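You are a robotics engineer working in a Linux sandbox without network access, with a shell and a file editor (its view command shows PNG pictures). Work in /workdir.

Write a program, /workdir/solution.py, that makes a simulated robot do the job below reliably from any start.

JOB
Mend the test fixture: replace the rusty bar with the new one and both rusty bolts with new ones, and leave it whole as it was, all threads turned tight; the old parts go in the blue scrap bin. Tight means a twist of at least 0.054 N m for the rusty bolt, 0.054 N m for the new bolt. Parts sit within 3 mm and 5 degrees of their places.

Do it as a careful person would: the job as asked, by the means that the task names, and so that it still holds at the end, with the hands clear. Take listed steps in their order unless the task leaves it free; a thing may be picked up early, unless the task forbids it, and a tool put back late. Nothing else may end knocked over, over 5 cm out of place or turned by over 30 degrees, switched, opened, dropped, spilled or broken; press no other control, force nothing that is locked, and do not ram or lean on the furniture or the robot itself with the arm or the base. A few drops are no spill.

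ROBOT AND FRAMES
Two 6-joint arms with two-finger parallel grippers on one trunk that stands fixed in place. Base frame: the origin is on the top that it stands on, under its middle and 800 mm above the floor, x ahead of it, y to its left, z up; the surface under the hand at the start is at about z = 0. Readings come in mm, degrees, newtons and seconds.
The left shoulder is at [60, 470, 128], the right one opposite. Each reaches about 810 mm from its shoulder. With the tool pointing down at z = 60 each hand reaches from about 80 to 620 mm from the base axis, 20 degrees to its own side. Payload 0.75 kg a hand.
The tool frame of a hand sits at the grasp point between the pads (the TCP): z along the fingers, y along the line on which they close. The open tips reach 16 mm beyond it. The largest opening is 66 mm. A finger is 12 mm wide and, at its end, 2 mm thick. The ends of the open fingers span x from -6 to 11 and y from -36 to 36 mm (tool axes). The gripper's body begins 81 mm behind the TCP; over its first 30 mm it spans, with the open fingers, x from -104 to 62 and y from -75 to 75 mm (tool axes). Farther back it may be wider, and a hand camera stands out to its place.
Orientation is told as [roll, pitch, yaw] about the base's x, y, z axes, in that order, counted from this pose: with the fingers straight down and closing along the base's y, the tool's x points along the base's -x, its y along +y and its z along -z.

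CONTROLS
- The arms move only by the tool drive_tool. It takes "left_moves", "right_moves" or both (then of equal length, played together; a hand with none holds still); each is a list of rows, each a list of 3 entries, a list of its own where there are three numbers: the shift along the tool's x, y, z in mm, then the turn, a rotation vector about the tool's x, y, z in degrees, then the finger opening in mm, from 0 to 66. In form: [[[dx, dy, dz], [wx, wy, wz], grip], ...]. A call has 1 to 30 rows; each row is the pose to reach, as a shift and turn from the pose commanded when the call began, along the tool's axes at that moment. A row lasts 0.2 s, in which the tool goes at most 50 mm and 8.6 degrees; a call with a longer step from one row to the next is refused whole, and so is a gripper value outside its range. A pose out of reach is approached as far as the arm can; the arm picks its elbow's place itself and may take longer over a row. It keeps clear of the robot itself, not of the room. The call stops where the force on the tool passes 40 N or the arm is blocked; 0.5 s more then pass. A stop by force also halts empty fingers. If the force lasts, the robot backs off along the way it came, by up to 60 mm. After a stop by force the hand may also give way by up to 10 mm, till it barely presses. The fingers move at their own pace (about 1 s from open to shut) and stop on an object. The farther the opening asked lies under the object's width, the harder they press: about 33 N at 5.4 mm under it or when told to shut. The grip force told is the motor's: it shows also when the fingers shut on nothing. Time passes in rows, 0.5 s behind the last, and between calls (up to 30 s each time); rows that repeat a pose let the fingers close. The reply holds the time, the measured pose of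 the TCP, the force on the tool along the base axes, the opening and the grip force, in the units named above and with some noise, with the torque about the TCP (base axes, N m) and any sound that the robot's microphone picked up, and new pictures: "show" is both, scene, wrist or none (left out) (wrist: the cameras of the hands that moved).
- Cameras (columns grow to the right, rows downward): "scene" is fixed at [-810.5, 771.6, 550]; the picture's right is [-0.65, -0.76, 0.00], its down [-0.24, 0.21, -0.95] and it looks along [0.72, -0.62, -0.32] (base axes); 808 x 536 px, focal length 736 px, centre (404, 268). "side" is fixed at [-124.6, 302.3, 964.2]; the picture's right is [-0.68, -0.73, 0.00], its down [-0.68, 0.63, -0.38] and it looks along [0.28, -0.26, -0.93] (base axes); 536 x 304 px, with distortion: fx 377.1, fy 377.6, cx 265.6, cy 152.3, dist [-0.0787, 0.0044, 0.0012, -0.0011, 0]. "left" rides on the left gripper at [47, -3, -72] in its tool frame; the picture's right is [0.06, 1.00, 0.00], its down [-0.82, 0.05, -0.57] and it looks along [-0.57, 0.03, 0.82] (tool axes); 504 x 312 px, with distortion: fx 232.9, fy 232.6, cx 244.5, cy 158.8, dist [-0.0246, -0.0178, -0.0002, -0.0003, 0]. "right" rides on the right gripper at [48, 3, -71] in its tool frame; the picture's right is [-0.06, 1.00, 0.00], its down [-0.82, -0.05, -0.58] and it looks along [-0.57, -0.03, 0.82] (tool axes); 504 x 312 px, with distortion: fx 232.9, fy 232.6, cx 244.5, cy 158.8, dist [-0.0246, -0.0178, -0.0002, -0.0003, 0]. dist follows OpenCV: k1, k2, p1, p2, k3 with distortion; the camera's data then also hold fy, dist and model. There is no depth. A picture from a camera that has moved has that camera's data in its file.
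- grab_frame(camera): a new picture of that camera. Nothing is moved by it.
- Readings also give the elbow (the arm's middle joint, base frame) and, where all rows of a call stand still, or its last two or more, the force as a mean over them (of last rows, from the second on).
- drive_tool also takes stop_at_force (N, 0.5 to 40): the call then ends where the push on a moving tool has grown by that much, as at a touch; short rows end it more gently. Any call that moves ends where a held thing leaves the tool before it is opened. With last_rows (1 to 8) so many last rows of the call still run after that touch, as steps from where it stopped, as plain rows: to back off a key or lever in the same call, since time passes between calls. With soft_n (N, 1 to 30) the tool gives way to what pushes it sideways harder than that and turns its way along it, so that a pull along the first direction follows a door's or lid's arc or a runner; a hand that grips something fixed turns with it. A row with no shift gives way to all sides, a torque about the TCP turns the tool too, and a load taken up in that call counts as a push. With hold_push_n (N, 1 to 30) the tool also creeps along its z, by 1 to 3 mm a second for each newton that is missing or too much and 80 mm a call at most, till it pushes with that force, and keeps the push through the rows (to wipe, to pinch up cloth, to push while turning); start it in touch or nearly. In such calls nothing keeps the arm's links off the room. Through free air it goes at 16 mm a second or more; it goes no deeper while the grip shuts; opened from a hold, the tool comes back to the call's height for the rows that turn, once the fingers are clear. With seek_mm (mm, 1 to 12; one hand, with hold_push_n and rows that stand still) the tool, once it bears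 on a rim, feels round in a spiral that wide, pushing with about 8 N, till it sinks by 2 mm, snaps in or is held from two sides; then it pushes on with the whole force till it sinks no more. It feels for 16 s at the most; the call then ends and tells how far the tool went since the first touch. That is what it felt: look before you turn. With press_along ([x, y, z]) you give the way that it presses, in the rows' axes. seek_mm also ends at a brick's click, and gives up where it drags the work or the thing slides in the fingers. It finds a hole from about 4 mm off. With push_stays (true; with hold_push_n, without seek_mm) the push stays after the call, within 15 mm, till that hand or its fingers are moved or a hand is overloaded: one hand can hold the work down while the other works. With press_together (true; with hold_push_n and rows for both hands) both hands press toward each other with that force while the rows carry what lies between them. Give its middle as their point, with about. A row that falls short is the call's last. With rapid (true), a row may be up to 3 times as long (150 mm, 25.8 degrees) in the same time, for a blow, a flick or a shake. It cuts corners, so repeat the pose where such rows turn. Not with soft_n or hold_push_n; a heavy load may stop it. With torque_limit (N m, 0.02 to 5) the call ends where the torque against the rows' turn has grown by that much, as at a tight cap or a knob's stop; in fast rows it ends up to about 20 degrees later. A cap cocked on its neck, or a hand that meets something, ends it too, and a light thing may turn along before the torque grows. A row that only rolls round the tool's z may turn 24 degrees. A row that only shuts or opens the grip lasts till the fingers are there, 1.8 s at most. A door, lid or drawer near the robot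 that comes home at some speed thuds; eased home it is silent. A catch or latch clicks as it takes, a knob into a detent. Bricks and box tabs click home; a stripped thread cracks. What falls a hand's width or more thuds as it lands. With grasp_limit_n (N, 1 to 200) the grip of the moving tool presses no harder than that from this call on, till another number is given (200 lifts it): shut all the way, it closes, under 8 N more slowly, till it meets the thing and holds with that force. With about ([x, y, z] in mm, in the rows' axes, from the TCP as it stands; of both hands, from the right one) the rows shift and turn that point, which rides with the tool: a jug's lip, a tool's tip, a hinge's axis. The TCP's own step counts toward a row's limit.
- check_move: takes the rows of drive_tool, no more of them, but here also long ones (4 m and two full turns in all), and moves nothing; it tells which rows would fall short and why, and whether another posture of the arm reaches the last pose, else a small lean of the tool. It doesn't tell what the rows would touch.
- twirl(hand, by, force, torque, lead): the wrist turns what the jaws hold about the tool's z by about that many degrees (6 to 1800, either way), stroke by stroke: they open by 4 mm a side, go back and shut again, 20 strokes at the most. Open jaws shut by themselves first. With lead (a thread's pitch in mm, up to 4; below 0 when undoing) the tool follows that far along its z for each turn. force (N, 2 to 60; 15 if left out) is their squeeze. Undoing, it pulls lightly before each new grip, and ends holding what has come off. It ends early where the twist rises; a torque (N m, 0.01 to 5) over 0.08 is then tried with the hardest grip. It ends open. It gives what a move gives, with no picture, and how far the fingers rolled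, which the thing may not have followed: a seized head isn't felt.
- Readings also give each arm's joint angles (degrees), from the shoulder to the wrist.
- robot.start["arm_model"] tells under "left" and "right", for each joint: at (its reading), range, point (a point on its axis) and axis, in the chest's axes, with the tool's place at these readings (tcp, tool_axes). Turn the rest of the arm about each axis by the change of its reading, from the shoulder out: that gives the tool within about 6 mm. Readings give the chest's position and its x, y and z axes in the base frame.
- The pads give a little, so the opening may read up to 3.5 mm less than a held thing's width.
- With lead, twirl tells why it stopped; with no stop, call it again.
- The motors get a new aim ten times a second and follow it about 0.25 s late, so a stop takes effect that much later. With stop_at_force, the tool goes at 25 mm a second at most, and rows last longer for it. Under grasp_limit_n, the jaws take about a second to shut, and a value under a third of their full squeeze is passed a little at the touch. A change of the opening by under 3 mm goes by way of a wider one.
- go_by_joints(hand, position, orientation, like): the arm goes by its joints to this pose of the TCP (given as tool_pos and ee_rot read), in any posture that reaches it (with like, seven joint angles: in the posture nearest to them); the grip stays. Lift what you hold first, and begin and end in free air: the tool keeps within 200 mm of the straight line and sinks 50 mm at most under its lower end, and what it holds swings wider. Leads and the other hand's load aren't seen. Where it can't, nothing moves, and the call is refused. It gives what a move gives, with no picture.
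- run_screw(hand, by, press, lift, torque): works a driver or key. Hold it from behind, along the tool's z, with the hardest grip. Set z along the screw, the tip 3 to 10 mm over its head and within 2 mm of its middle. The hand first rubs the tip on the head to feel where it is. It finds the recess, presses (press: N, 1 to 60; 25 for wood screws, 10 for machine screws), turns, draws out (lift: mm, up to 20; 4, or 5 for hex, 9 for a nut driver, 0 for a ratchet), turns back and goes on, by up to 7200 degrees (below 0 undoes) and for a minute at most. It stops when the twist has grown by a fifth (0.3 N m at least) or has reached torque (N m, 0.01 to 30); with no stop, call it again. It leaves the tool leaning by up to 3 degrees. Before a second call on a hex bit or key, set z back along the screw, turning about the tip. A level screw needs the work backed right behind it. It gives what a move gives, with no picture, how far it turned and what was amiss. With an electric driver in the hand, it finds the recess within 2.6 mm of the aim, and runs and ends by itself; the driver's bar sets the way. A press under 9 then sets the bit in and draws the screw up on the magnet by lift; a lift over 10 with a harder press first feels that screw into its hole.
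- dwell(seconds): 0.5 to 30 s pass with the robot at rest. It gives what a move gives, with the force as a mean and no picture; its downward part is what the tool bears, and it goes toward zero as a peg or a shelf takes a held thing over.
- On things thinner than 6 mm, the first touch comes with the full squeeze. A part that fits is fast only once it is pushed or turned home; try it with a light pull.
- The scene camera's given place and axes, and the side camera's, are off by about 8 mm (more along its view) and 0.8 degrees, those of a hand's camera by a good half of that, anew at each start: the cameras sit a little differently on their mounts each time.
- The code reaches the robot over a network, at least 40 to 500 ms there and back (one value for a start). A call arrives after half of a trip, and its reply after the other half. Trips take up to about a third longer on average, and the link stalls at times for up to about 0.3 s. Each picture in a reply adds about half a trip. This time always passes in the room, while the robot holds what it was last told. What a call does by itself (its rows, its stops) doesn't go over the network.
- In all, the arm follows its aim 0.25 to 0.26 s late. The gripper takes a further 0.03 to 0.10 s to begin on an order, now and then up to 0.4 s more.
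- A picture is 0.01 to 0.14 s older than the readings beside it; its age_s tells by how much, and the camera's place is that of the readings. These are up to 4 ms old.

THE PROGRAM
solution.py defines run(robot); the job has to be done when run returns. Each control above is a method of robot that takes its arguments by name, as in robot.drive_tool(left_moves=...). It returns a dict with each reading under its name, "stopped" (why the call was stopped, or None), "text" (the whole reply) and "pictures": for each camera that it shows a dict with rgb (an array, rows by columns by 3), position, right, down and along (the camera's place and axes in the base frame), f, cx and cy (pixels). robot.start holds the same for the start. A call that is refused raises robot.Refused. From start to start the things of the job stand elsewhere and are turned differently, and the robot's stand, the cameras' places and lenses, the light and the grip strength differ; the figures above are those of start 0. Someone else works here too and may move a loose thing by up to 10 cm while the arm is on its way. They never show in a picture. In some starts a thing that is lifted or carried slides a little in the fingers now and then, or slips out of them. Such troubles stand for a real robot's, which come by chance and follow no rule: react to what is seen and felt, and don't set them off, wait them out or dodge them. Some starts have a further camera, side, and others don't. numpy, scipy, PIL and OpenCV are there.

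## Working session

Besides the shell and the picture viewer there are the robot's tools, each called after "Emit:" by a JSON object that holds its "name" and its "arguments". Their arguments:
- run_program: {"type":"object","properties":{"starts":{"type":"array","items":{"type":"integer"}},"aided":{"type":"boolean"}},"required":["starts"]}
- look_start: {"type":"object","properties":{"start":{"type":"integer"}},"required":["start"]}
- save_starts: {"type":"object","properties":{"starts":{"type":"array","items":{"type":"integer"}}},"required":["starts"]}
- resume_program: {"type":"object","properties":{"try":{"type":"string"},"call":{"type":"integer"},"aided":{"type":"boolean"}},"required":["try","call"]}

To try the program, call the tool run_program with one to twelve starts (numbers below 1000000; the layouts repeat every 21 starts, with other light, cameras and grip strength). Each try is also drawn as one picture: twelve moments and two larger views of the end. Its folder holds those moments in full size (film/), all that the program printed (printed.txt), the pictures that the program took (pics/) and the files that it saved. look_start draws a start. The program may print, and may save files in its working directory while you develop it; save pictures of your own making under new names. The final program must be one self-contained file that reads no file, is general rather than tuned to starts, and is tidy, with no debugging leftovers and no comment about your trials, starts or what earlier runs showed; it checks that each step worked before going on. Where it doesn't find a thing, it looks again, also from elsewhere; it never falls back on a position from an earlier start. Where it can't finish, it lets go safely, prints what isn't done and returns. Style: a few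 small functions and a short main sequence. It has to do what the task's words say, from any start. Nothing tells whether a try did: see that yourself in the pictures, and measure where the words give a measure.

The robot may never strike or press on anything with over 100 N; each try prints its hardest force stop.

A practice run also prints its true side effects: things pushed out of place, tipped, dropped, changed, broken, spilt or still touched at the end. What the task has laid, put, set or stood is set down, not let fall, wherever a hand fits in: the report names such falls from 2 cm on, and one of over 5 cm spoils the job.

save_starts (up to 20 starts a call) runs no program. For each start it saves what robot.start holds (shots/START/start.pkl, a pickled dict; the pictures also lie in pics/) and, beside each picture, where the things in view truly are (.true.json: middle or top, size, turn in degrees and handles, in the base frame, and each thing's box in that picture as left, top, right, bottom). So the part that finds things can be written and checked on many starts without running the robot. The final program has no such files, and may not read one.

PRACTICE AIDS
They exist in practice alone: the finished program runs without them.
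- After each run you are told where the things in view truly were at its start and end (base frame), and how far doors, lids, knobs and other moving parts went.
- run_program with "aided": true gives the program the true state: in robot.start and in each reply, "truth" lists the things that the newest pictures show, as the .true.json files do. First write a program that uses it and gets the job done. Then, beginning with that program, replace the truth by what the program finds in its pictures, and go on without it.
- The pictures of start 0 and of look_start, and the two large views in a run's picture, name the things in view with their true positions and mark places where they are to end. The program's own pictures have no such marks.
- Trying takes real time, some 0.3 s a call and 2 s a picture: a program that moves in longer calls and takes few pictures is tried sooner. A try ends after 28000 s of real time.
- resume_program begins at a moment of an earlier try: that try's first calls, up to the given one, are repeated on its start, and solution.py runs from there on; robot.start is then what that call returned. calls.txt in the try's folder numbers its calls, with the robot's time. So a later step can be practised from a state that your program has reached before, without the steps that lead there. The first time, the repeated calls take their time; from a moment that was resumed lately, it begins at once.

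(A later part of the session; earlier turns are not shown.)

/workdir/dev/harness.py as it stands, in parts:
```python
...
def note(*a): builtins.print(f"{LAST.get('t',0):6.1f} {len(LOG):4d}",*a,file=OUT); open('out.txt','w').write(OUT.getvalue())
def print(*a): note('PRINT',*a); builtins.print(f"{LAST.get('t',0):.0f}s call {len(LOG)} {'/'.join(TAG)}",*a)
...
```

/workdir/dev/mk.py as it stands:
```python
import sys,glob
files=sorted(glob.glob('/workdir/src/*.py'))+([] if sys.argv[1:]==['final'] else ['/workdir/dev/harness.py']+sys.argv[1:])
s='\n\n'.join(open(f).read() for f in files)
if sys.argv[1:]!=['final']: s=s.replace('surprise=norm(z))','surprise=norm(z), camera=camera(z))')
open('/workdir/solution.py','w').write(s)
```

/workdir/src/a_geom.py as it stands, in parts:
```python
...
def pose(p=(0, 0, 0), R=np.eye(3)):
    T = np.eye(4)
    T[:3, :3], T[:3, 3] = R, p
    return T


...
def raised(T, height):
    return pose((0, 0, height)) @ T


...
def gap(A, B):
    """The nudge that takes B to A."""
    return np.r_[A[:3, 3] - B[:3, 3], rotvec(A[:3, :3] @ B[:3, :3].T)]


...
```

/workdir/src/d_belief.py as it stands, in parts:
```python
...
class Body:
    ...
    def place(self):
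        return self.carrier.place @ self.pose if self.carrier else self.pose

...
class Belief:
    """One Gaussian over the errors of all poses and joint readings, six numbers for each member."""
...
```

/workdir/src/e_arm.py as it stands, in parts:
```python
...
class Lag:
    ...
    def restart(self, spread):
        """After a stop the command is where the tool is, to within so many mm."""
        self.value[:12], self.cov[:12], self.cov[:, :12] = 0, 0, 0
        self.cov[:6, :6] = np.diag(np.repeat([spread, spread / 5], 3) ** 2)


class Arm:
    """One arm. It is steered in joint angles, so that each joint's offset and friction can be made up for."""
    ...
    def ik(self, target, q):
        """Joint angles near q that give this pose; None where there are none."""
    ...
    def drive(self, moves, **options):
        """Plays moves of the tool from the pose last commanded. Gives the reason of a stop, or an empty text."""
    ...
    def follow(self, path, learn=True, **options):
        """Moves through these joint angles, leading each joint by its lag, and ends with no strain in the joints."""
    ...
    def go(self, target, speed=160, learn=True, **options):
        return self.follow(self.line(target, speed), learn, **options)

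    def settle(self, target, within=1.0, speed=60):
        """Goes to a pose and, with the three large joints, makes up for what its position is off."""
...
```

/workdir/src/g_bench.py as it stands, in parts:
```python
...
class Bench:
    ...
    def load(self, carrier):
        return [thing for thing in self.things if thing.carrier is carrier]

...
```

```bash
cd /workdir && sed -n '290,425p' runs/016_start17/out.txt | cut -c1-170 | grep -v stroke | head -90
```

```text
 966.2  451     fit177 test fixture 0.76/156/1.2 d [0.1 0.1 0.7] at [124.1 -74.3  -0.3] 0 1.6 T([119.0, -71.0, 27.0], -89.0, 0)
 971.4  454     settle 3 [-0.7 -0.2 -0.1 -0.2  0.   0.1]
 973.4  455     go [-0.8  0.1 -0.  -0.1  0.1  0. ] F [ 0.4  0.3 -0.7] Tz 0.05 op 15.9
 975.5  456     go [-0.4  0.1  0.6  0.1  0.   0. ] F [-0.7  4.4 -2.3] Tz 0.02 op 15.9
 979.2  458     go [ 0.6  0.   2.7 -0.4  0.2  0.3] F [-0.7  1.2 -0.9] Tz -0.02 op 29.0
 979.2  458 > screw new bolt
 979.2  458 > inspect right
 989.4  462     fit178 test fixture 0.75/152/1.1 d [ 0.2  0.1 -0.1] at [123.7 -74.5  -0.3] -0 1.6 T([119.0, -71.0, 27.0], -89.0, 0)
 989.4  462     fit179 new bar 0.64/85/2.1 d [-0.4  2.6  1.9] at [125.  -71.4  62.7] 0 1.6 rel [-0.2  2.3 63. ] [-0.   0.   0.2] T([119.0, -71.0, 63.0], 91.0, 0)
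 989.4  462 > view_head right new bolt
 992.0  464     fit180 test fixture 0.68/191/1.4 d [ 0.2  0.1 -0.8] at [123.6 -74.7  -0.3] -0 1.6 T([119.0, -71.0, 27.0], -89.0, 0)
 992.0  464     fit181 new bolt 0.54/24/2.4 d [ 0.6  0.2 -0.6] at [ 125.  -101.8   83.9] 10 1.6 rel [ -0.7 -28.2  83.9] [ 0.  -0.  10.4] T([119.0, -99.0, 70.0], -13.0, 0)
 997.5  467     settle 1 [ 1.   0.6  0.5 -0.   0.1 -0. ]
1042.4  486     go [ 1.3  0.6 -0.4 -0.1  0.1 -0. ] F [-0.8 -1.  -1. ] Tz 0.03 op 30.1
1042.4  486 > view_head right new bolt
1052.2  490     fit182 test fixture 0.66/187/2.0 d [-0.1 -0.2 -0.4] at [123.3 -75.3  -0.3] -0 1.6 T([119.0, -71.0, 27.0], -89.0, 0)
1052.2  490     fit183 new bolt 0.84/25/1.3 d [ 0.3 -1.7  1.9] at [ 124.2 -102.7   80.8] -1 1.6 rel [ -0.9 -28.4  80.7] [-0.  -0.  -0.7] T([119.0, -99.0, 66.0], -30.0, 0)
1057.8  493     settle 1 [ 0.8  0.1 -0.7 -0.3  0.1 -0.1]
1095.5  509     go [ 1.8  2.   6.9  1.  -0.3  0.1] F [-0.3  1.  -2.1] Tz 0.03 op 30.4
1095.5  509 > view_head right new bolt
1097.5  511     fit184 test fixture 0.66/188/0.9 d [-0.3  0.6 -0.1] at [123.  -75.3  -0.3] -1 1.5 T([119.0, -71.0, 27.0], -89.0, 0)
1097.5  511     fit185 new bolt 0.88/25/1.9 d [-0.1 -3.6  4.9] at [ 124.  -102.7   77.2] -3 1.5 rel [ -0.6 -28.4  77.1] [ 0.   0.  -2.6] T([119.0, -99.0, 63.0], -31.0, 0)
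1097.5  511 > tighten right new bolt
1097.5  511 > wrench right new bolt 116.84788325157764 46.84788325157764
1105.0  515     settle 4 [-0.3  0.1  2.   0.2 -0.3  0.1]
1107.7  517   ! ['wrench'] ['stopped in row 3 (right hand): the torque grew by the amount asked; the commanded pose is now the measured one']
1107.7  517     go [-5.2  1.7  2.2  0.2 -0.6 68.2] F [0.4 2.5 2.4] Tz 0.06 op 16.4
1108.8  518 < wrench stopped in row 3 (right hand): the torque grew by the amount asked; the commanded pose is now the measured one
1108.8  518 > view_head right new bolt
1110.9  520     fit186 test fixture 0.64/187/0.4 d [-0.1  0.   0.1] at [122.9 -75.3  -0.3] -1 1.5 T([119.0, -71.0, 27.0], -89.0, 0)
1110.9  520     fit187 new bolt 0.92/25/1.6 d [ 0.2 -3.9  5. ] at [ 123.8 -102.8   77. ] -2 1.5 rel [ -0.6 -28.5  76.9] [ 0.   0.  -1.7] T([119.0, -99.0, 63.0], -31.0, 0)
1110.9  520 < tighten True
1110.9  520 > screw new bolt
1110.9  520 > inspect right
1113.3  522     fit188 test fixture 0.83/138/1.6 d [0.5 0.2 0.2] at [122.4 -75.3  -0.3] -0 1.5 T([119.0, -71.0, 27.0], -89.0, 0)
1113.3  522     fit189 new bar 0.75/76/0.8 d [-0.1 -0.1 -0.1] at [123.8 -72.4  62.7] -2 1.5 rel [-0.1  2.2 63. ] [-0.   0.  -1.1] T([119.0, -71.0, 63.0], 90.0, 0)
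1113.3  522 > view_head right new bolt
1117.6  525     fit190 test fixture 0.69/111/1.7 d [-0.4 -0.8 -1.3] at [122.5 -75.6  -0.3] -1 1.5 T([119.0, -71.0, 27.0], -89.0, 0)
1117.6  525     poor191 new bolt 0.40/24/1.2
1117.6  525 PRINT Trouble: the new bolt is not seen in its hole.
1117.6  525 > withdraw
1122.4  528     go [-0.6 -0.5  2.6  0.3  0.1 -0. ] F [-0.5 -2.8 -0.8] Tz 0.02 op 46.0
1122.4  528 > survey
1140.0  539     fixture 0.69 0.33 0.73* 0.34 0.75 0.67* 0.68* 0.61* 0.48 at [125.4 -75.3  -0.3] -1 1.5 T([119.0, -71.0, 27.0], -89.0, 0) [ 0.2 -1.   0.3  1.8 -3.5 -1.5]
1163.2  550     fixture 0.59 0.18 0.60* 0.37 0.63 0.64* 0.50* 0.60* 0.60* at [127.5 -75.   -0.3] -0 1.4 T([119.0, -71.0, 27.0], -89.0, 0) [-1.1 -1.5  0.4 -0.9  0.4  1.1]
1163.2  550     located scrap bin at [ 102.5 -245.5    0. ] -107 0.0 T([98.0, -241.0, 38.0], -103.0, 0)
1163.2  550 > screw new bolt
1163.2  550 > inspect right
1171.2  552     poor210 test fixture 0.81/139/5.3
1171.2  552     poor211 test fixture 0.85/139/5.1
1171.2  552 PRINT Trouble: the fixture is not where it was.
1171.2  552 > withdraw
1174.2  554 > survey
1191.5  565     fixture 0.84* 0.32 0.80 0.46 0.76* 0.86 0.68* 0.66* 0.55* at [125.9 -71.8  -0.2] 0 1.3 T([119.0, -71.0, 27.0], -89.0, 0) [-0.1 -0.9  0.5  2.4 -3.2 -1.5]
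1213.5  576     fixture 0.86* 0.35 0.79 0.05 0.78* 0.83 0.68* 0.70* 0.59* at [127.6 -73.6  -0.1] -0 1.2 T([119.0, -71.0, 27.0], -89.0, 0) [-0.9 -0.8  0.6 -0.7 -0.4  1. ]
1213.5  576     located scrap bin at [ 104. -244.   -2.] -107 0.0 T([98.0, -241.0, 38.0], -103.0, 0)
1213.5  576 > screw new bolt
1213.5  576 > inspect right
1221.0  578     fit230 test fixture 0.85/139/1.5 d [ 0.7  0.3 -0.1] at [127.  -73.9  -0.1] -0 1.1 T([119.0, -71.0, 27.0], -89.0, 0)
1221.0  578     fit231 new bar 0.76/76/0.2 d [0.2 0.1 0.1] at [127.8 -71.   62.9] -1 1.1 rel [-0.3  2.3 63. ] [-0.  0. -1.] T([119.0, -71.0, 63.0], 90.0, 0)
1221.0  578 > view_head right new bolt
1225.3  581     fit232 test fixture 0.62/116/2.4 d [ 0.6 -0.5 -2. ] at [127.1 -74.2  -0.1] -0 1.1 T([119.0, -71.0, 27.0], -89.0, 0)
1225.3  581     poor233 new bolt 0.49/24/1.4
1225.3  581     fit233 new bolt 0.49/24/1.4 d [-0.2  1.6 -2.8] at [128.6 -45.7  86.1] 8 1.1 rel [ 0.  27.7 86.4] [-0.  -0.   7.9] T([119.0, -43.0, 70.0], 68.0, 0)
1233.9  586     settle 3 [-0.   1.1  0.  -0.1 -0.1 -0.1]
1248.4  593     go [ 0.6  1.9  4.3  0.8 -0.  -0. ] F [0.4 6.4 1.2] Tz 0.02 op 30.2
1248.4  593 > view_head right new bolt
1256.6  597     fit234 test fixture 0.67/117/2.3 d [-0.4 -0.4  0.3] at [126.3 -74.7  -0.1] -0 1.0 T([119.0, -71.0, 27.0], -89.0, 0)
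1256.6  597     fit235 new bolt 0.51/22/1.3 d [ 0.1  2.5 -3.3] at [127.6 -46.1  87.1] -2 1.0 rel [-0.1 27.8 87.4] [ 0.  -0.  -1.3] T([119.0, -43.0, 69.0], 140.0, 0)
1262.4  600     settle 1 [-0.1  0.1  0.8  0.1  0.  -0.1]
1273.0  604     settle 1 [-1.1  0.5  0.1  0.1 -0.1  0.2]
1306.7  617     settle 1 [-0.4 -0.2  1.   0.  -0.1  0.2]
1314.5  621     go [ 0.5  0.2  1.7  0.1 -0.   0.1] F [-1.7 -4.4 -1.7] Tz 0.03 op 30.3
1314.5  621 > view_head right new bolt
1324.2  625     fit236 test fixture 0.71/119/2.1 d [-0.3  0.3 -0.3] at [125.6 -75.1  -0.1] -0 1.0 T([119.0, -71.0, 27.0], -89.0, 0)
1324.2  625     poor237 new bolt 0.47/22/0.4
1324.2  625     fit237 new bolt 0.47/22/0.4 d [-0.1  0.6 -0.8] at [126.9 -46.6  83.9] 2 1.0 rel [-0.1 27.8 84.3] [ 0.  -0.   2.3] T([119.0, -43.0, 65.0], 151.0, 0)
1347.5  636     settle 3 [-0.  -0.4  0.9  0.1 -0.   0.2]
1357.0  640     settle 1 [-0.8 -0.3  0.4 -0.2  0.   0.3]
1362.9  644     go [ 1.3  3.3  4.5  0.8 -0.1 -0. ] F [ 0.8  3.4 -0.9] Tz -0.02 op 29.9
1362.9  644 > view_head right new bolt
1364.6  646     fit238 test fixture 0.72/119/1.8 d [-0.3 -1.2 -0.6] at [126.1 -75.6  -0.1] -0 1.0 T([119.0, -72.0, 27.0], -89.0, 0)
1364.6  646     fit239 new bolt 0.63/23/2.2 d [ 0.6 -1.   1.1] at [127.  -47.2  81.4] -24 1.0 rel [-0.6 27.7 81.7] [ -0.    0.  -23.5] T([119.0, -44.0, 63.0], 5.0, 0)
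1374.9  652     settle 4 [ 0.4 -1.  -0.5  0.2 -0.   0.1]
1382.8  656     go [ 3.3  1.6  4.3  1.2 -0.4 -0. ] F [0.8 5.  0.4] Tz -0.02 op 29.9
1382.8  656 > view_head right new bolt
1389.3  660     fit240 test fixture 0.78/124/2.3 d [-0.2  0.2 -0.1] at [125.3 -76.2  -0.1] -0 1.0 T([119.0, -72.0, 27.0], -89.0, 0)
1389.3  660     fit241 new bolt 0.59/23/1.8 d [ 0.  -0.9  1.9] at [126.1 -47.5  80.8] -25 0.9 rel [-0.6 28.1 81.1] [  0.   -0.  -24.3] T([119.0, -44.0, 63.0], 5.0, 0)
1398.9  666     go [-0.8 -0.3  5.8  1.   0.   0. ] F [-0.7 -3.6 -1.5] Tz -0.02 op 29.8
1398.9  666 > view_head right new bolt
```

View /workdir/tmp/m.png

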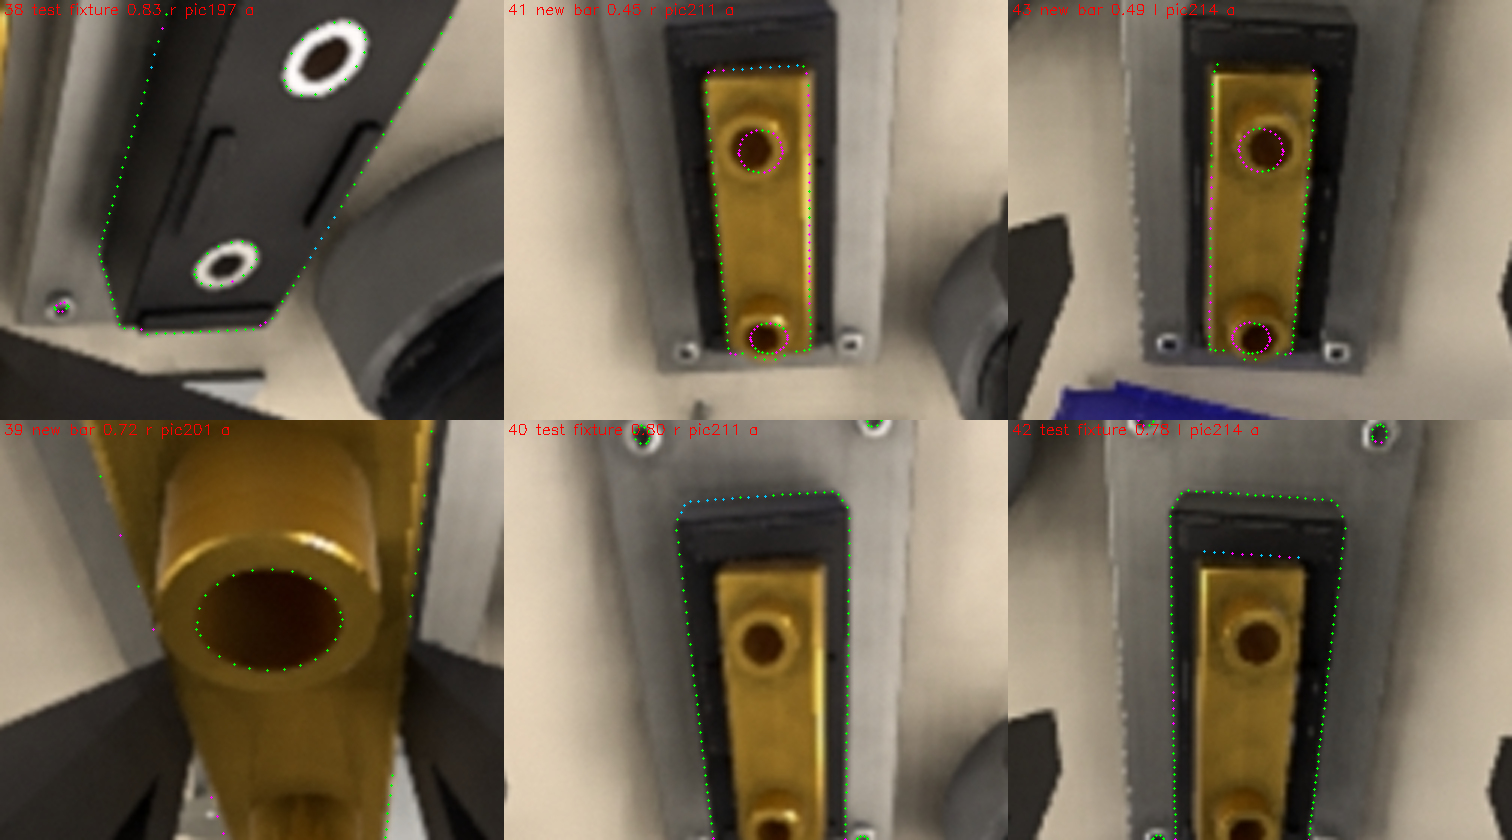

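```bash
cd /workdir && grep -l "seek_mm\|hold_push" dev/*.py runs/*/solution.py | head; grep -n "seek_mm\|hold_push" dev/*.py | cut -c1-220; for s in 15 16; do echo == $s; grep -v "stroke" runs/016_start$s/out.txt | cut -c1-175 | head -105 | grep -v "settle\|> view_head\|> wrench\|< wrench\|> inspect\|> take\|> comes" ; done
```

```text
== 15
   0.0    0 > survey
  17.2   11     fixture 0.71 0.66 0.77* 0.47 0.79 0.72* 0.72* 0.62* 0.63* at [123.2 -65.3   0. ] 1 0.0 T([120.0, -70.0, 27.0], -90.0, 0) [ 0.6 -0.9  0.9 -3.9  0.2  0.3]
  42.2   22     fixture 0.86 0.29 0.89* 0.34 0.90 0.80* 0.81* 0.72* 0.72* at [123.6 -67.7   0. ] 0 0.0 T([120.0, -70.0, 27.0], -90.0, 0) [-0.6 -0.7  0.7  2.7 -1.7  1.5]
  42.2   22     located scrap bin at [ 129.5 -293.5   -2. ] -120 0.0 T([125.0, -296.0, 38.0], -119.0, 0)
  42.2   22     located new bar at [138.5 263.   11. ] 85 0.0 T([137.0, 258.0, 13.0], 175.0, 0)
  42.2   22     located new bolt at [222.5  77.   35.5] 8 0.0 T([218.0, 72.0, 20.0], -23.0, 0)
  42.2   22     located new bolt at [ 72.5 135.5  43.5] 8 0.0 T([71.0, 132.0, 28.0], -145.0, 0)
  42.2   22 > scrap rusty bolt
  42.2   22 > unscrew rusty bolt
  74.8   24     fit20 test fixture 0.85/142/0.6 d [ 0.5 -0.  -0.1] at [123.4 -67.8   0. ] 0 0.0 T([120.0, -70.0, 27.0], -90.0, 0)
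  74.8   24     fit21 rusty bar 0.87/77/0.5 d [ 0.2 -0.5 -0.4] at [123.2 -68.4  63. ] 1 0.0 rel [-0.2 -0.6 63. ] [ 0.  -0.   0.2] T([120.0, -70.0, 63.0], -90.0, 0)
  77.5   26     fit22 test fixture 0.83/199/1.4 d [ 0.5 -0.5 -0.8] at [123.1 -67.9   0. ] 0 0.0 T([120.0, -70.0, 27.0], -90.0, 0)
  87.4   30     go [-0.8 -0.3  0.2 -0.1 -0.  -0.2] F [-0.4 -1.4  0.4] Tz -0.05 op 16.0
 202.7   81     go [-0.3 -0.6 -0.6 -0.2  0.1  0.1] F [-0.9 -0.6 -1.8] Tz 0.02 op 16.3
 202.7   81 < comes_out True
 206.9   83     go [-1.  -1.6 -0.4 -0.1  0.1  0. ] F [-0.5 -4.1 -3.1] Tz -0.02 op 15.8
 212.1   86     fit23 scrap bin 0.62/98/2.4 d [-2.4 -3.1  0.2] at [ 126.1 -293.5   -2. ] -118 0.1 T([125.0, -296.0, 38.0], -119.0, 0)
 212.1   86     fit24 rusty bolt 0.88/20/2.4 d [-0.2 -2.1  2.8] at [ 247.3 -304.2  188. ] 90 1.6 rel [ 4.2 -0.2 14.5] -1.0 T([246.0, -308.0, 176.0], 179.0, 1)
 212.1   86 > set_down rusty bolt scrap bin
 222.3   88     go [ 0.  -0.5 -0.2 -0.1  0.2 -0.1] F [-0.2 -0.4 -1. ] Tz -0.08 op 15.8
 224.2   89     go [ 0.1 -0.2  0.9  0.   0.2 -0.2] F [ 1.1 -1.3  0.9] Tz -0.05 op 15.8
 227.3   91     go [-0.3 -0.9 -0.2  0.1 -0.   0.2] F [ 0.1 -2.3 -1.7] Tz -0.03 op 22.6
 229.3   93 > scrap rusty bolt
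 229.3   93 > unscrew rusty bolt
 236.1   95     fit25 test fixture 0.82/152/1.7 d [ 4.3 -1.  -0.1] at [122.8 -67.9   0. ] 0 0.0 T([120.0, -70.0, 27.0], -90.0, 0)
 236.1   95     fit26 rusty bar 0.86/103/0.5 d [-0.4 -0.4 -0.3] at [122.9 -69.1  63. ] 0 0.0 rel [ 0.1 -1.1 63. ] [ 0.   0.  -0.2] T([120.0, -71.0, 63.0], -90.0, 0)
 240.7   98     fit27 test fixture 0.75/123/1.7 d [ 0.2 -0.6 -1.4] at [122.8 -68.2   0. ] 0 0.0 T([120.0, -70.0, 27.0], -90.0, 0)
 254.1  104     go [ 0.3  0.4  0.7  0.1 -0.1 -0.2] F [0.8 0.2 0.3] Tz 0.0 op 16.2
 361.9  150     go [-0.5  0.2  1.3  0.3  0.1  0.2] F [0.6 2.4 0.7] Tz -0.01 op 16.5
 361.9  150 < comes_out True
 366.1  152     go [ 0.5 -1.3 -0.   0.1 -0.1  0.1] F [ 0.5 -4.2 -2.4] Tz 0.03 op 16.0
 370.2  154     fit28 scrap bin 0.63/98/2.1 d [-3.2 -1.1  0.5] at [ 126.4 -293.3   -2. ] -118 0.1 T([125.0, -296.0, 38.0], -119.0, 0)
 370.2  154     fit29 rusty bolt 0.72/19/1.9 d [-0.  -1.3  2.5] at [ 247.6 -303.8  188.9] 90 1.9 rel [ 3.6 -0.  13.8] -1.2 T([246.0, -307.0, 177.0], 180.0, 0)
 370.2  154 > set_down rusty bolt scrap bin
 377.0  156     go [ 0.4 -0.8 -0.3 -0.2  0.   0.1] F [-1.   3.3  0.1] Tz -0.01 op 16.0
 378.8  157     go [ 0.2 -1.6 -0.3 -0.1  0.1 -0. ] F [-0.2 -1.2  0.4] Tz -0.03 op 16.0
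 381.9  159     go [-0.2 -1.5 -1.5 -0.   0.  -0. ] F [ 0.2 -0.9 -2.9] Tz 0.01 op 22.9
 383.9  161 > scrap rusty bar
 383.9  161 > pick rusty bar
 383.9  161     plan right 90 0
 387.6  163     fit30 test fixture 0.81/158/1.8 d [ 3.9 -0.4  1.2] at [122.6 -68.1   0. ] 0 0.0 T([120.0, -70.0, 27.0], -90.0, 0)
 387.6  163     fit31 rusty bar 0.93/123/0.2 d [-0. -0. -0.] at [122.7 -69.3  63. ] 0 0.0 rel [ 0.1 -1.2 63. ] [0. 0. 0.] T([120.0, -71.0, 63.0], -90.0, 0)
 392.0  166     fit32 test fixture 0.87/207/1.0 d [-0.1 -0.1 -0.8] at [122.7 -68.1   0. ] 0 0.0 T([120.0, -70.0, 27.0], -90.0, 0)
 399.7  170     go [-0.2 -0.7 -2.7 -0.4  0.1  0.1] F [ 0.8 -0.1 -4. ] Tz 0.01 op 25.6
 405.3  173     fit33 scrap bin 0.64/98/1.5 d [-1.9  0.6  0.5] at [ 127.  -294.2   -2. ] -119 0.3 T([125.0, -296.0, 38.0], -119.0, 0)
 405.3  173     fit34 rusty bar 0.70/103/0.3 d [-0.1 -0.1 -0.1] at [ 247.7 -304.8  189.8] 0 0.2 rel [ 4.1 -0.1 10.8] -0.1 T([246.0, -306.0, 192.0], -90.0, 0)
 405.3  173 > set_down rusty bar scrap bin
 414.3  176     go [ 0.3  1.   0.8 -0.1  0.1  0.3] F [-0.7  0.2 -2.5] Tz 0.01 op 25.6
 416.4  177     go [ 0.1  0.4  0.8 -0.2  0.1  0.1] F [-0.9 -1.6 -0.8] Tz 0.02 op 25.6
 419.8  179     go [-0.2  0.3 -0.2  0.2 -0.2  0.1] F [ 1.5 -0.9 -0.8] Tz 0.05 op 32.3
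 421.8  181 > fit_bar new bar
 421.8  181 > pick new bar
 421.8  181     plan left -5 0
 434.6  186     fit35 new bar 0.88/137/1.0 d [-1.  -1.7  1.1] at [137.9 261.9   9.6] 85 1.9 T([137.0, 258.0, 13.0], 175.0, 0)
 434.6  186     plan left -5 2
 437.2  188     fit36 new bar 0.94/140/1.3 d [ 0.2  0.2 -2.2] at [136.8 262.   11.4] 85 1.5 T([137.0, 258.0, 13.0], 175.0, 0)
 444.8  192     go [ 0.5 -0.4 -0.8  0.3  0.  -0. ] F [ 1.3 -4.  -3. ] Tz 0.01 op 25.5
 444.8  192 > lay_bar new bar
 444.8  192 PRINT Trouble: there is no room for a look.
 444.8  192 > withdraw
 447.7  193     go [ 0.6 -0.1 -0.2  0.2  0.   0.2] F [-0.1  0.4 -3.8] Tz 0.02 op 25.5
 448.7  194 > survey
 465.2  205     fixture 0.77* 0.28 0.38 0.20 0.81* 0.82 0.73* 0.67* 0.52* at [127.3 -69.8  -0. ] 0 0.0 T([120.0, -70.0, 27.0], -90.0, 0) [-1.  -1.1  0.4  2.3 -1.   1.5]
 465.2  205     located scrap bin at [ 131. -298.    0.] -120 0.0 T([125.0, -296.0, 38.0], -119.0, 0)
 465.2  205     located new bolt at [228.5  77.   35.5] 0 0.0 T([218.0, 72.0, 20.0], -23.0, 0)
 465.2  205     located new bolt at [ 77.  140.   41.5] 15 0.0 T([71.0, 132.0, 28.0], -145.0, 0)
 465.2  205 > fit_bar new bar
 465.2  205 > lay_bar new bar
 465.2  205 PRINT Trouble: there is no room for a look.
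 465.2  205 > withdraw
 483.8  206 > survey
 497.8  216     fixture 0.92* 0.24 0.93 0.15 0.93* 0.90 0.90* 0.69* 0.68* at [127.2 -71.8  -0. ] -0 0.0 T([120.0, -70.0, 27.0], -90.0, 0) [-1.  -0.7  0.4  2.6 -0.8  1.7]
== 16
   0.0    0 > survey
  16.4   11     fixture 0.70 0.51 0.77* 0.33 0.76 0.68* 0.72* 0.61* 0.64* at [107.9 -72.4  -0. ] -1 0.0 T([120.0, -70.0, 27.0], -90.0, 0) [ 0.5 -0.7  0.8  1.3  0.2 -1.8]
  40.8   22     fixture 0.82 0.33 0.84* 0.30 0.84 0.79* 0.72* 0.72* 0.62* at [120.3 -72.3  -0. ] 0 0.0 T([120.0, -70.0, 27.0], -90.0, 0) [ 0.3 -1.   0.9 -1.5 -0.2  0.4]
  40.8   22     located scrap bin at [  92.  -281.5   -2. ] -120 0.0 T([93.0, -278.0, 38.0], -117.0, 0)
  40.8   22     located new bar at [ 99.5 282.5  11. ] 152 0.0 T([100.0, 283.0, 13.0], -118.0, 0)
  40.8   22     located new bolt at [227.   29.   35.5] 15 0.0 T([225.0, 30.0, 20.0], 165.0, 0)
  40.8   22     located new bolt at [230.  155.   35.5] 0 0.0 T([229.0, 155.0, 20.0], 92.0, 0)
  40.8   22 > scrap rusty bolt
  40.8   22 > unscrew rusty bolt
  73.1   24     fit20 test fixture 0.90/142/1.0 d [ 0.6 -0.1  0.4] at [120.1 -72.4  -0. ] 0 0.0 T([120.0, -70.0, 27.0], -90.0, 0)
  73.1   24     fit21 rusty bar 0.85/76/0.5 d [ 0.2 -0.5 -0.3] at [119.8 -73.   63. ] -0 0.0 rel [-0.3 -0.6 63. ] [-0.  -0.  -0.2] T([120.0, -70.0, 63.0], -90.0, 0)
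  75.4   26     fit22 test fixture 0.88/215/1.2 d [ 0.5  0.1 -0.5] at [119.8 -72.6   0. ] 0 0.0 T([120.0, -70.0, 27.0], -90.0, 0)
  87.7   32     go [-0.1 -0.9 -0.5 -0.4  0.1 -0.2] F [ 0.4 -2.8  0.2] Tz -0.05 op 16.2
 198.5   82     go [ 0.6 -0.1 -0.6 -0.   0.   0.1] F [-1.   0.3 -1.7] Tz 0.0 op 16.1
 198.5   82 < comes_out True
 202.5   84     go [-1.1  1.  -0.2  0.   0.1 -0.1] F [1.6 4.2 0.4] Tz 0.03 op 15.8
 205.5   86     fit23 scrap bin 0.60/131/1.9 d [-2.4 -1.4  0.8] at [  89.7 -281.    -2. ] -118 0.0 T([93.0, -278.0, 38.0], -117.0, 0)
 205.5   86     fit24 rusty bolt 0.79/22/2.6 d [-0.2 -1.7  3.4] at [ 210.5 -277.7  175.2] 90 1.7 rel [ 3.5 -0.2 14.8] -1.6 T([215.0, -276.0, 164.0], -180.0, 1)
 205.5   86 > set_down rusty bolt scrap bin
 215.5   88     go [ 1.3 -2.5  0.1 -0.   0.1  0.2] F [ 0.3 -0.9  0.5] Tz -0.06 op 15.8
 217.4   89     go [-0.2 -0.  -0.3 -0.1  0.2  0.2] F [ 0.2 -1.7 -2.2] Tz 0.04 op 15.8
 220.3   91     go [-0.1  1.1 -0.6  0.1  0.  -0.1] F [ 1.2  1.7 -0.8] Tz 0.01 op 22.7
 222.2   93 > scrap rusty bolt
 222.2   93 > unscrew rusty bolt
 228.9   95     fit25 test fixture 0.81/151/1.4 d [ 3.2 -1.3 -0.3] at [119.5 -72.7   0. ] -0 0.0 T([120.0, -70.0, 27.0], -90.0, 0)
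 228.9   95     fit26 rusty bar 0.86/103/0.7 d [-0.4  0.2  0.1] at [119.6 -73.   63. ] 1 0.0 rel [ 0.1 -0.4 63. ] [0.  0.  0.7] T([120.0, -70.0, 63.0], -89.0, 0)
 233.2   98     fit27 test fixture 0.76/144/1.5 d [ 0.2  0.  -1.1] at [119.5 -72.3   0. ] 0 0.0 T([120.0, -70.0, 27.0], -90.0, 0)
 242.7  102     go [ 0.3 -0.   0.8 -0.   0.  -0.4] F [-0.1 -0.1  0.7] Tz -0.04 op 16.1
 344.7  146     go [-0.3  0.2 -1.8  0.2 -0.   0. ] F [ 0.6  0.2 -1.7] Tz 0.01 op 16.8
 344.7  146 < comes_out True
 348.8  148     go [-0.5 -0.  -1.2 -0.1  0.  -0. ] F [-0.1 -1.9 -2.9] Tz -0.02 op 15.6
 353.8  151     fit28 scrap bin 0.60/131/1.8 d [-2.8 -0.   1.4] at [  90.  -280.6   -2. ] -117 0.1 T([93.0, -278.0, 38.0], -117.0, 0)
 353.8  151     fit29 rusty bolt 0.72/21/2.7 d [-0.2 -2.4  3. ] at [ 211.2 -279.5  175.4] 90 2.6 rel [ 4.3 -0.2 14.8] -2.4 T([215.0, -278.0, 165.0], 180.0, 1)
 353.8  151 > set_down rusty bolt scrap bin
 360.6  153     go [-0.5 -0.7  0.6 -0.1  0.  -0.2] F [-1.4  0.7  0.4] Tz 0.03 op 15.6
 362.5  154     go [ 1.4 -0.8  0.4 -0.2  0.1  0.3] F [ 0.1  0.  -1.6] Tz -0.01 op 15.6
 365.4  156     go [-1.  -1.  -0.2 -0.1 -0.   0.2] F [ 0.1  3.1 -1.1] Tz 0.0 op 22.8
 367.3  158 > scrap rusty bar
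 367.3  158 > pick rusty bar
 367.3  158     plan right 91 0
 370.8  160     fit30 test fixture 0.87/150/1.0 d [ 2.2 -1.7  0.4] at [119.4 -72.3   0. ] -0 0.0 T([120.0, -70.0, 27.0], -90.0, 0)
 370.8  160     fit31 rusty bar 0.89/133/0.5 d [ 0.3 -0.2 -0.1] at [119.3 -72.9  63. ] 1 0.0 rel [-0.1 -0.6 63. ] [0.  0.  1.3] T([120.0, -70.0, 63.0], -89.0, 0)
 374.9  163     fit32 test fixture 0.83/247/1.1 d [-0.2  0.5 -0.5] at [119.5 -72.3   0. ] -0 0.0 T([120.0, -70.0, 27.0], -90.0, 0)
 383.8  168     go [-0.4 -0.6 -1.6 -0.4  0.1  0.1] F [ 0.1  3.5 -2.5] Tz -0.01 op 25.2
 388.8  171     fit33 scrap bin 0.60/128/1.0 d [-1.6 -0.2  0.1] at [  91.3 -280.9   -2. ] -117 0.2 T([93.0, -278.0, 38.0], -117.0, 0)
 388.8  171     fit34 rusty bar 0.78/119/0.6 d [-0.  -0.5  0.3] at [ 211.5 -276.6  177.4] -0 1.0 rel [ 4.5  0.  12.4] -0.7 T([215.0, -274.0, 179.0], -90.0, 0)
 388.8  171 > set_down rusty bar scrap bin
 397.4  174     go [ 1.4 -0.6 -0.9  0.1  0.1 -0.3] F [ 0.3 -2.9 -2.4] Tz -0.05 op 25.2
 399.2  175     go [ 1.4 -0.8 -0.3 -0.2 -0.  -0. ] F [ 1.1  2.1 -2.4] Tz 0.03 op 25.2
 402.0  177     go [-0.1  1.  -0.8  0.1 -0.1  0.4] F [ 0.8  1.4 -2.8] Tz -0.04 op 32.5
 404.0  179 > fit_bar new bar
 404.0  179 > pick new bar
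 404.0  179     plan left -118 0
 419.6  184     fit35 new bar 0.90/138/1.7 d [-1.3 -1.7  3.4] at [ 98.5 281.6   8.3] 152 2.8 T([100.0, 283.0, 13.0], -118.0, 0)
 419.6  184     plan left -118 3
 422.0  186     fit36 new bar 0.91/122/1.8 d [-0.3  0.1 -2.9] at [ 99.  283.   10.8] 152 1.8 T([100.0, 283.0, 13.0], -118.0, 0)
 429.1  190     go [-0.6  1.1 -1.  -0.1 -0.  -0.1] F [ 0.6 -0.7 -2.6] Tz -0.01 op 25.4
 429.1  190 > lay_bar new bar
 429.1  190 PRINT Trouble: there is no room for a look.
 429.1  190 > withdraw
 431.9  191     go [-1.9  0.4 -1.6  0.2  0.2 -0.5] F [ 0.6 -2.7 -2.8] Tz -0.02 op 25.4
 433.0  192 > survey
 451.7  203     fixture 0.79* 0.25 0.75 0.11 0.64* 0.83 0.63* 0.61* 0.51* at [121.7 -73.4  -0. ] -0 0.0 T([120.0, -70.0, 27.0], -90.0, 0) [ 0.2 -1.5  0.7 -1.8  0.3  0.4]
 451.7  203     located scrap bin at [  93.5 -283.     0. ] -120 0.0 T([93.0, -278.0, 38.0], -117.0, 0)
 451.7  203     located new bolt at [230.   29.   37.5] 22 0.0 T([225.0, 30.0, 20.0], 165.0, 0)
 451.7  203     located new bolt at [236.  164.   33.5] -8 0.0 T([229.0, 155.0, 20.0], 92.0, 0)
 451.7  203 > fit_bar new bar
 451.7  203 > lay_bar new bar
 451.7  203 PRINT Trouble: there is no room for a look.
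 451.7  203 > withdraw
 472.6  204 > survey
 485.5  214     fixture 0.89 0.24 0.94* 0.22 0.94 0.78* 0.67* 0.69* 0.62* at [123.2 -73.5  -0. ] -0 0.0 T([120.0, -70.0, 27.0], -90.0, 0) [-0.  -1.2  1.1 -1.7 -0.2  0.1]
 485.5  214     located scrap bin at [  95.  -281.5   -2. ] -120 0.0 T([93.0, -278.0, 38.0], -117.0, 0)
```

```bash
cd /workdir && cat dev/e9.py | head -40; sed -n 200,212p runs/016_start17/calls.txt | cut -c1-160; python - <<'EOF'
import pickle
st,L=pickle.load(open('/workdir/runs/016_start17/log.pkl','rb'))
print(st.keys()); print(L[205][3].keys()); print(L[205][3]['truth'][:3]); print(L[206][3]['text'])
EOF
```

```text
def main(robot):
    b=Bench(robot); M=MOUNTS[tuple(robot.start['pictures']['scene']['position'].round(0).tolist())]; T={}
    for A in(b.left,b.right): A.mount=nudge(NOM[A.side],np.array(M[A.side]))
    TAG.append('survey'); b.park(b.right)
    for A in(b.left,b.right):
        for y in(350,280,210,140,70):
            b.travel(A,pose((130,y*A.sign,230),facing(-90*A.sign))); A.look()
    TAG.pop()
    for o in [robot.start]+[l[3] for l in LOG]:
        for t in o.get('truth',[]):
            if 'centre' in t: T.setdefault(t['name'],{})[tuple(np.round(np.array(t['centre'])/4))]=t
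    def known(name,solids,spread,dz=0,z=None,dyaw=-90):
        out=[]
        for t in T.get(name,{}).values():
            if all(norm(np.subtract(t['centre'][:2],o.pose[:2,3]))>8 for o in out):
                out.append(b.add(name,solids,flat(*t['centre'][:2],t['centre'][2]+dz if z is None else z,t['yaw']+dyaw),spread))
                if name=='new bar' and t['tilt']: b.belief.loosen(out[-1],[0,0,3,10,10,0])
                if name=='new bolt' and t['tilt']>45: out[-1].pose[2,3]=25
        return out
    b.fixture,=known('test fixture',FIXTURE,3*LEVEL,z=0,dyaw=90); b.bar,=known('rusty bar',bar_shape('rust'),3*LEVEL,dyaw=90)
    b.bin,=known('blue scrap bin',BIN,3*LEVEL,z=0,dyaw=0); known('spares board',BOARD,3*LEVEL,z=0,dyaw=90)
    bar,=known('new bar',bar_shape('brass'),3*LEVEL); new=known('new bolt',bolt_shape('steel'),[3,3,.5,.5,.5,8],17,dyaw=90)
    TAG.append('inspect'); inspect(b,b.right); TAG.pop()
    TAG.append('hover'); b.travel(b.right,over_head(b,b.right,28,90,30)); measure_fixture(b,b.right.look()); TAG.pop()
    TAG.append('inspect'); inspect(b,b.left); TAG.pop()
    for thing,places in [(bar,[b.fixture.place@SEAT@flat(0,0,0,y) for y in(0,180)])]+[(n,over_hole(b,h)) for n,h in zip(new,HOLES)]:
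        TAG.append(thing.name)
        try:
            arm,grasp=plan_grasp(b,thing,places); note('plan',thing.name,arm.side,round(heading(-(thing.place@grasp)[:3,0])),round(angle_between(-(thing.place@grasp)[:3,2],UP)))
            for distance in(230,150):
                b.travel(arm,looking_at(arm,thing.place[:3,3],(thing.place@grasp)[:3,:3],distance)); arm.look()
            arm.trim(arm.pose[:3,3]+(1.5,1,-1),.6)
        except GiveUp as e: note('giveup',e)
        TAG.pop()
200 430.5 s drive_tool
201 432.5 s drive_tool
202 432.7 s grab_frame
203 434.8 s drive_tool
204 436.3 s drive_tool
205 437.9 s drive_tool
206 439.4 s drive_tool
207 441.3 s drive_tool
208 443.7 s drive_tool
209 445.5 s drive_tool
210 447.2 s drive_tool
211 449.6 s drive_tool
212 449.9 s grab_frame
dict_keys(['stopped', 'text', 't', 'left_tool_pos', 'left_ee_rot', 'left_contact_force', 'left_torque', 'left_opening', 'left_grasp_force', 'left_joint angles', 'left_elbow', 'right_tool_pos', 'right_ee_rot', 'right_contact_force', 'right_torque', 'right_opening', 'right_grasp_force', 'right_joint angles', 'right_elbow', 'chest position', 'chest axes', 'truth', 'pictures', 'arm_model'])
dict_keys(['stopped', 'text', 't', 'left_tool_pos', 'left_ee_rot', 'left_contact_force', 'left_torque', 'left_opening', 'left_grasp_force', 'left_joint angles', 'left_elbow', 'right_tool_pos', 'right_ee_rot', 'right_contact_force', 'right_torque', 'right_opening', 'right_grasp_force', 'right_joint angles', 'right_elbow', "right joints allow a turn about the tool's z of", 'chest position', 'chest axes', 'truth', 'pictures'])
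[{'name': 'new bar', 'centre': [117.0, -71.0, 69.0], 'size': [84.0, 26.0, 26.0], 'yaw': 91.0, 'tilt': 1, 'foot_top_z': [56.0, 82.0]}, {'name': 'new bolt', 'centre': [86.0, 234.0, 20.0], 'size': [17.0, 20.0, 41.0], 'yaw': 40.0, 'tilt': 0, 'foot_top_z': [0.0, 41.0]}, {'name': 'new bolt', 'centre': [148.0, 47.0, 20.0], 'size': [17.0, 20.0, 41.0], 'yaw': 45.0, 'tilt': 0, 'foot_top_z': [0.0, 41.0]}]
t: 441.3
left_tool_pos: [155.8, 324.9, 227.5]
left_ee_rot: [3.7, -0.7, -1.5]
left_contact_force: [0.5, 1.1, -0.3]
left_torque: [-0.01, -0.02, -0.03]
left_opening: 66.1
left_grasp_force: 0.0
left_joint angles: [59.5, -33.6, 0.0, 120.6, -2.5, 95.8, 57.7]
left_elbow: [1.2, 570.9, 410.4]
right_tool_pos: [117.4, -70.1, 75.0]
right_ee_rot: [0.1, -26.1, 91.2]
right_contact_force: [-1.2, -10.1, 9.4]
right_torque: [-0.25, 0.07, 0.08]
right_opening: 25.4
right_grasp_force: 28.2
right_joint angles: [79.2, 2.2, 0.0, 122.5, 10.6, 30.1, -20.0]
right_elbow: [70.3, -400.8, 425.0]
right joints allow a turn about the tool's z of: [190.0, -150.0]
chest position: [0.0, 0.1, 128.0]
chest axes: [[1.0, 0.0, 0.0], [0.0, 1.0, 0.0], [0.0, 0.0, 1.0]]
```

```bash
cd /workdir && cat > dev/e10.py <<'EOF'
def main(robot):
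    st,L=pickle.load(open('/workdir/runs/016_start17/log.pkl','rb'))
    robot.start={**st,**{k:v for k,v in robot.start.items() if k!='pictures'}}
    A=Arm(robot,'right',Belief()); A.grip=0; A.lag.restart(2); A.command=A.q.copy()
    H=A.place.copy()
    def tr(tag): note(tag,gap(A.place,H)[:3].round(1),A.force.round(0),[(t['centre'],t['yaw'],t['tilt']) for t in LAST['truth'] if t['name'] in('new bar','test fixture')])
    A.go(raised(H,3),learn=True); A.go(raised(H,8)); 
    for mode in('seek','wiggle'):
      for dx,dy in((0,0),(-1.5,0),(5,0),(2,3),(2,-3),(-1,3),(2,0)):
        T=pose((dx,dy,0))@H
        A.settle(raised(T,1),(.7,.7,2),40); tr(f'{mode} hover {dx} {dy}')
        if mode=='seek':
            A.go(raised(T,-4),speed=20,learn=False); tr('  low')
            t=LAST['t']; stop=A.drive([(np.eye(4),(0,0,0))]*2,hold_push_n=4,seek_mm=4,press_along=(-A.place[2,:3]).round(3).tolist())
            tr(f'  after {LAST["t"]-t:.1f}'); note('   ',stop,[l for l in A.reply['text'].split('\n') if ':' not in l[:26] or 'seek' in l][:3])
            A.command=A.q.copy(); A.lag.restart(1.5)
        else:
            A.go(raised(T,-8),speed=20,learn=False); tr('  low')
            pts=[pose((r*np.cos(a),r*np.sin(a),-8))@T for a,r in zip(np.radians(np.arange(0,721,30)),np.minimum(np.arange(1,26)*.5,2.5))]+[raised(T,-8)]
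            A.follow([A.ik(P,A.q)-A.offsets for P in pts],False); tr('  after')
        A.go(raised(A.place,9),speed=30,learn=False)
EOF
python dev/mk.py dev/e10.py
```

```text
(no output)
```

Emit:
{"name": "resume_program", "arguments": {"try": "016_start17", "call": 206, "aided": true}}

```text
start 17: the program ran to its end; ended at 741 s after 98 calls; force stops 0; side effects: bar new is still touched; picture: runs/017_start17/film.png
truly, at the start (base frame, mm): new bar middle [220.0, 142.0, 13.0], turned 52.0 degrees; new bolt middle [86.0, 234.0, 20.0], turned 40.0 degrees; new bolt middle [148.0, 47.0, 20.0], turned 45.0 degrees; rusty bar middle [120.0, -70.0, 63.0], turned -90.0 degrees; rusty bolt middle [120.0, -42.0, 63.0], turned -90.0 degrees; rusty bolt middle [120.0, -98.0, 63.0], turned -90.0 degrees; blue scrap bin top [98.0, -241.0, 3.0], turned -103.0 degrees; fixture leaflet middle [380.0, 81.0, 133.0], turned -88.0 degrees; parts bin middle [432.0, -211.0, 38.0], turned -92.0 degrees; vise release button middle [515.0, -73.0, 48.0], slid to -0.0 (shut 0.0, open 6.0); vise handle middle [564.0, -186.0, 47.0], turned to 0.0 degrees (shut 0.0, open 360.0); blue scrap bin middle [98.0, -241.0, 38.0], turned -103.0 degrees; spares board middle [100.0, 130.0, 12.0], turned -90.0 degrees; test block middle [563.0, 41.0, 43.0], turned -90.0 degrees; vise jaw middle [564.0, -4.0, 33.0], slid to 61.6 (shut 0.0, open 97.0); test fixture middle [120.0, -70.0, 27.0], turned -90.0 degrees
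truly, at the end (base frame, mm): new bar middle [119.0, -70.0, 76.0], turned 91.0 degrees; new bolt middle [86.0, 234.0, 20.0], turned 40.0 degrees; new bolt middle [148.0, 47.0, 20.0], turned 45.0 degrees; rusty bar middle [103.0, -242.0, 16.0], turned -12.0 degrees; rusty bolt middle [52.0, -259.0, 23.0], turned 167.0 degrees; rusty bolt middle [65.0, -203.0, 23.0], turned 168.0 degrees; blue scrap bin top [98.0, -241.0, 3.0], turned -103.0 degrees; test fixture middle [119.0, -72.0, 27.0], turned -89.0 degrees; blue scrap bin middle [98.0, -241.0, 38.0], turned -103.0 degrees; spares board middle [100.0, 130.0, 12.0], turned -90.0 degrees; fixture leaflet middle [380.0, 81.0, 133.0], turned -88.0 degrees; parts bin middle [432.0, -211.0, 38.0], turned -92.0 degrees; test block middle [245.0, 590.0, 34.0], turned -102.0 degrees; vise release button middle [515.0, -73.0, 48.0], slid to -0.0 (shut 0.0, open 6.0); short bolt middle [390.0, 592.0, 70.0], turned -82.0 degrees; test block middle [395.0, 610.0, 34.0], turned -82.0 degrees
truly, parts that move: vise release button slides from 0 (shut) to 6 (open) mm: -0 at the start, -0 to -0 on the way, -0 at the end; vise handle turns from 0 (shut) to 360 (open) degrees: 0 at the start, 0 to 0 on the way, 0 at the end; vise jaw slides from 0 (shut) to 97 (open) mm: 61.6 at the start, 61.6 to 61.6 on the way, 61.6 at the end
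```

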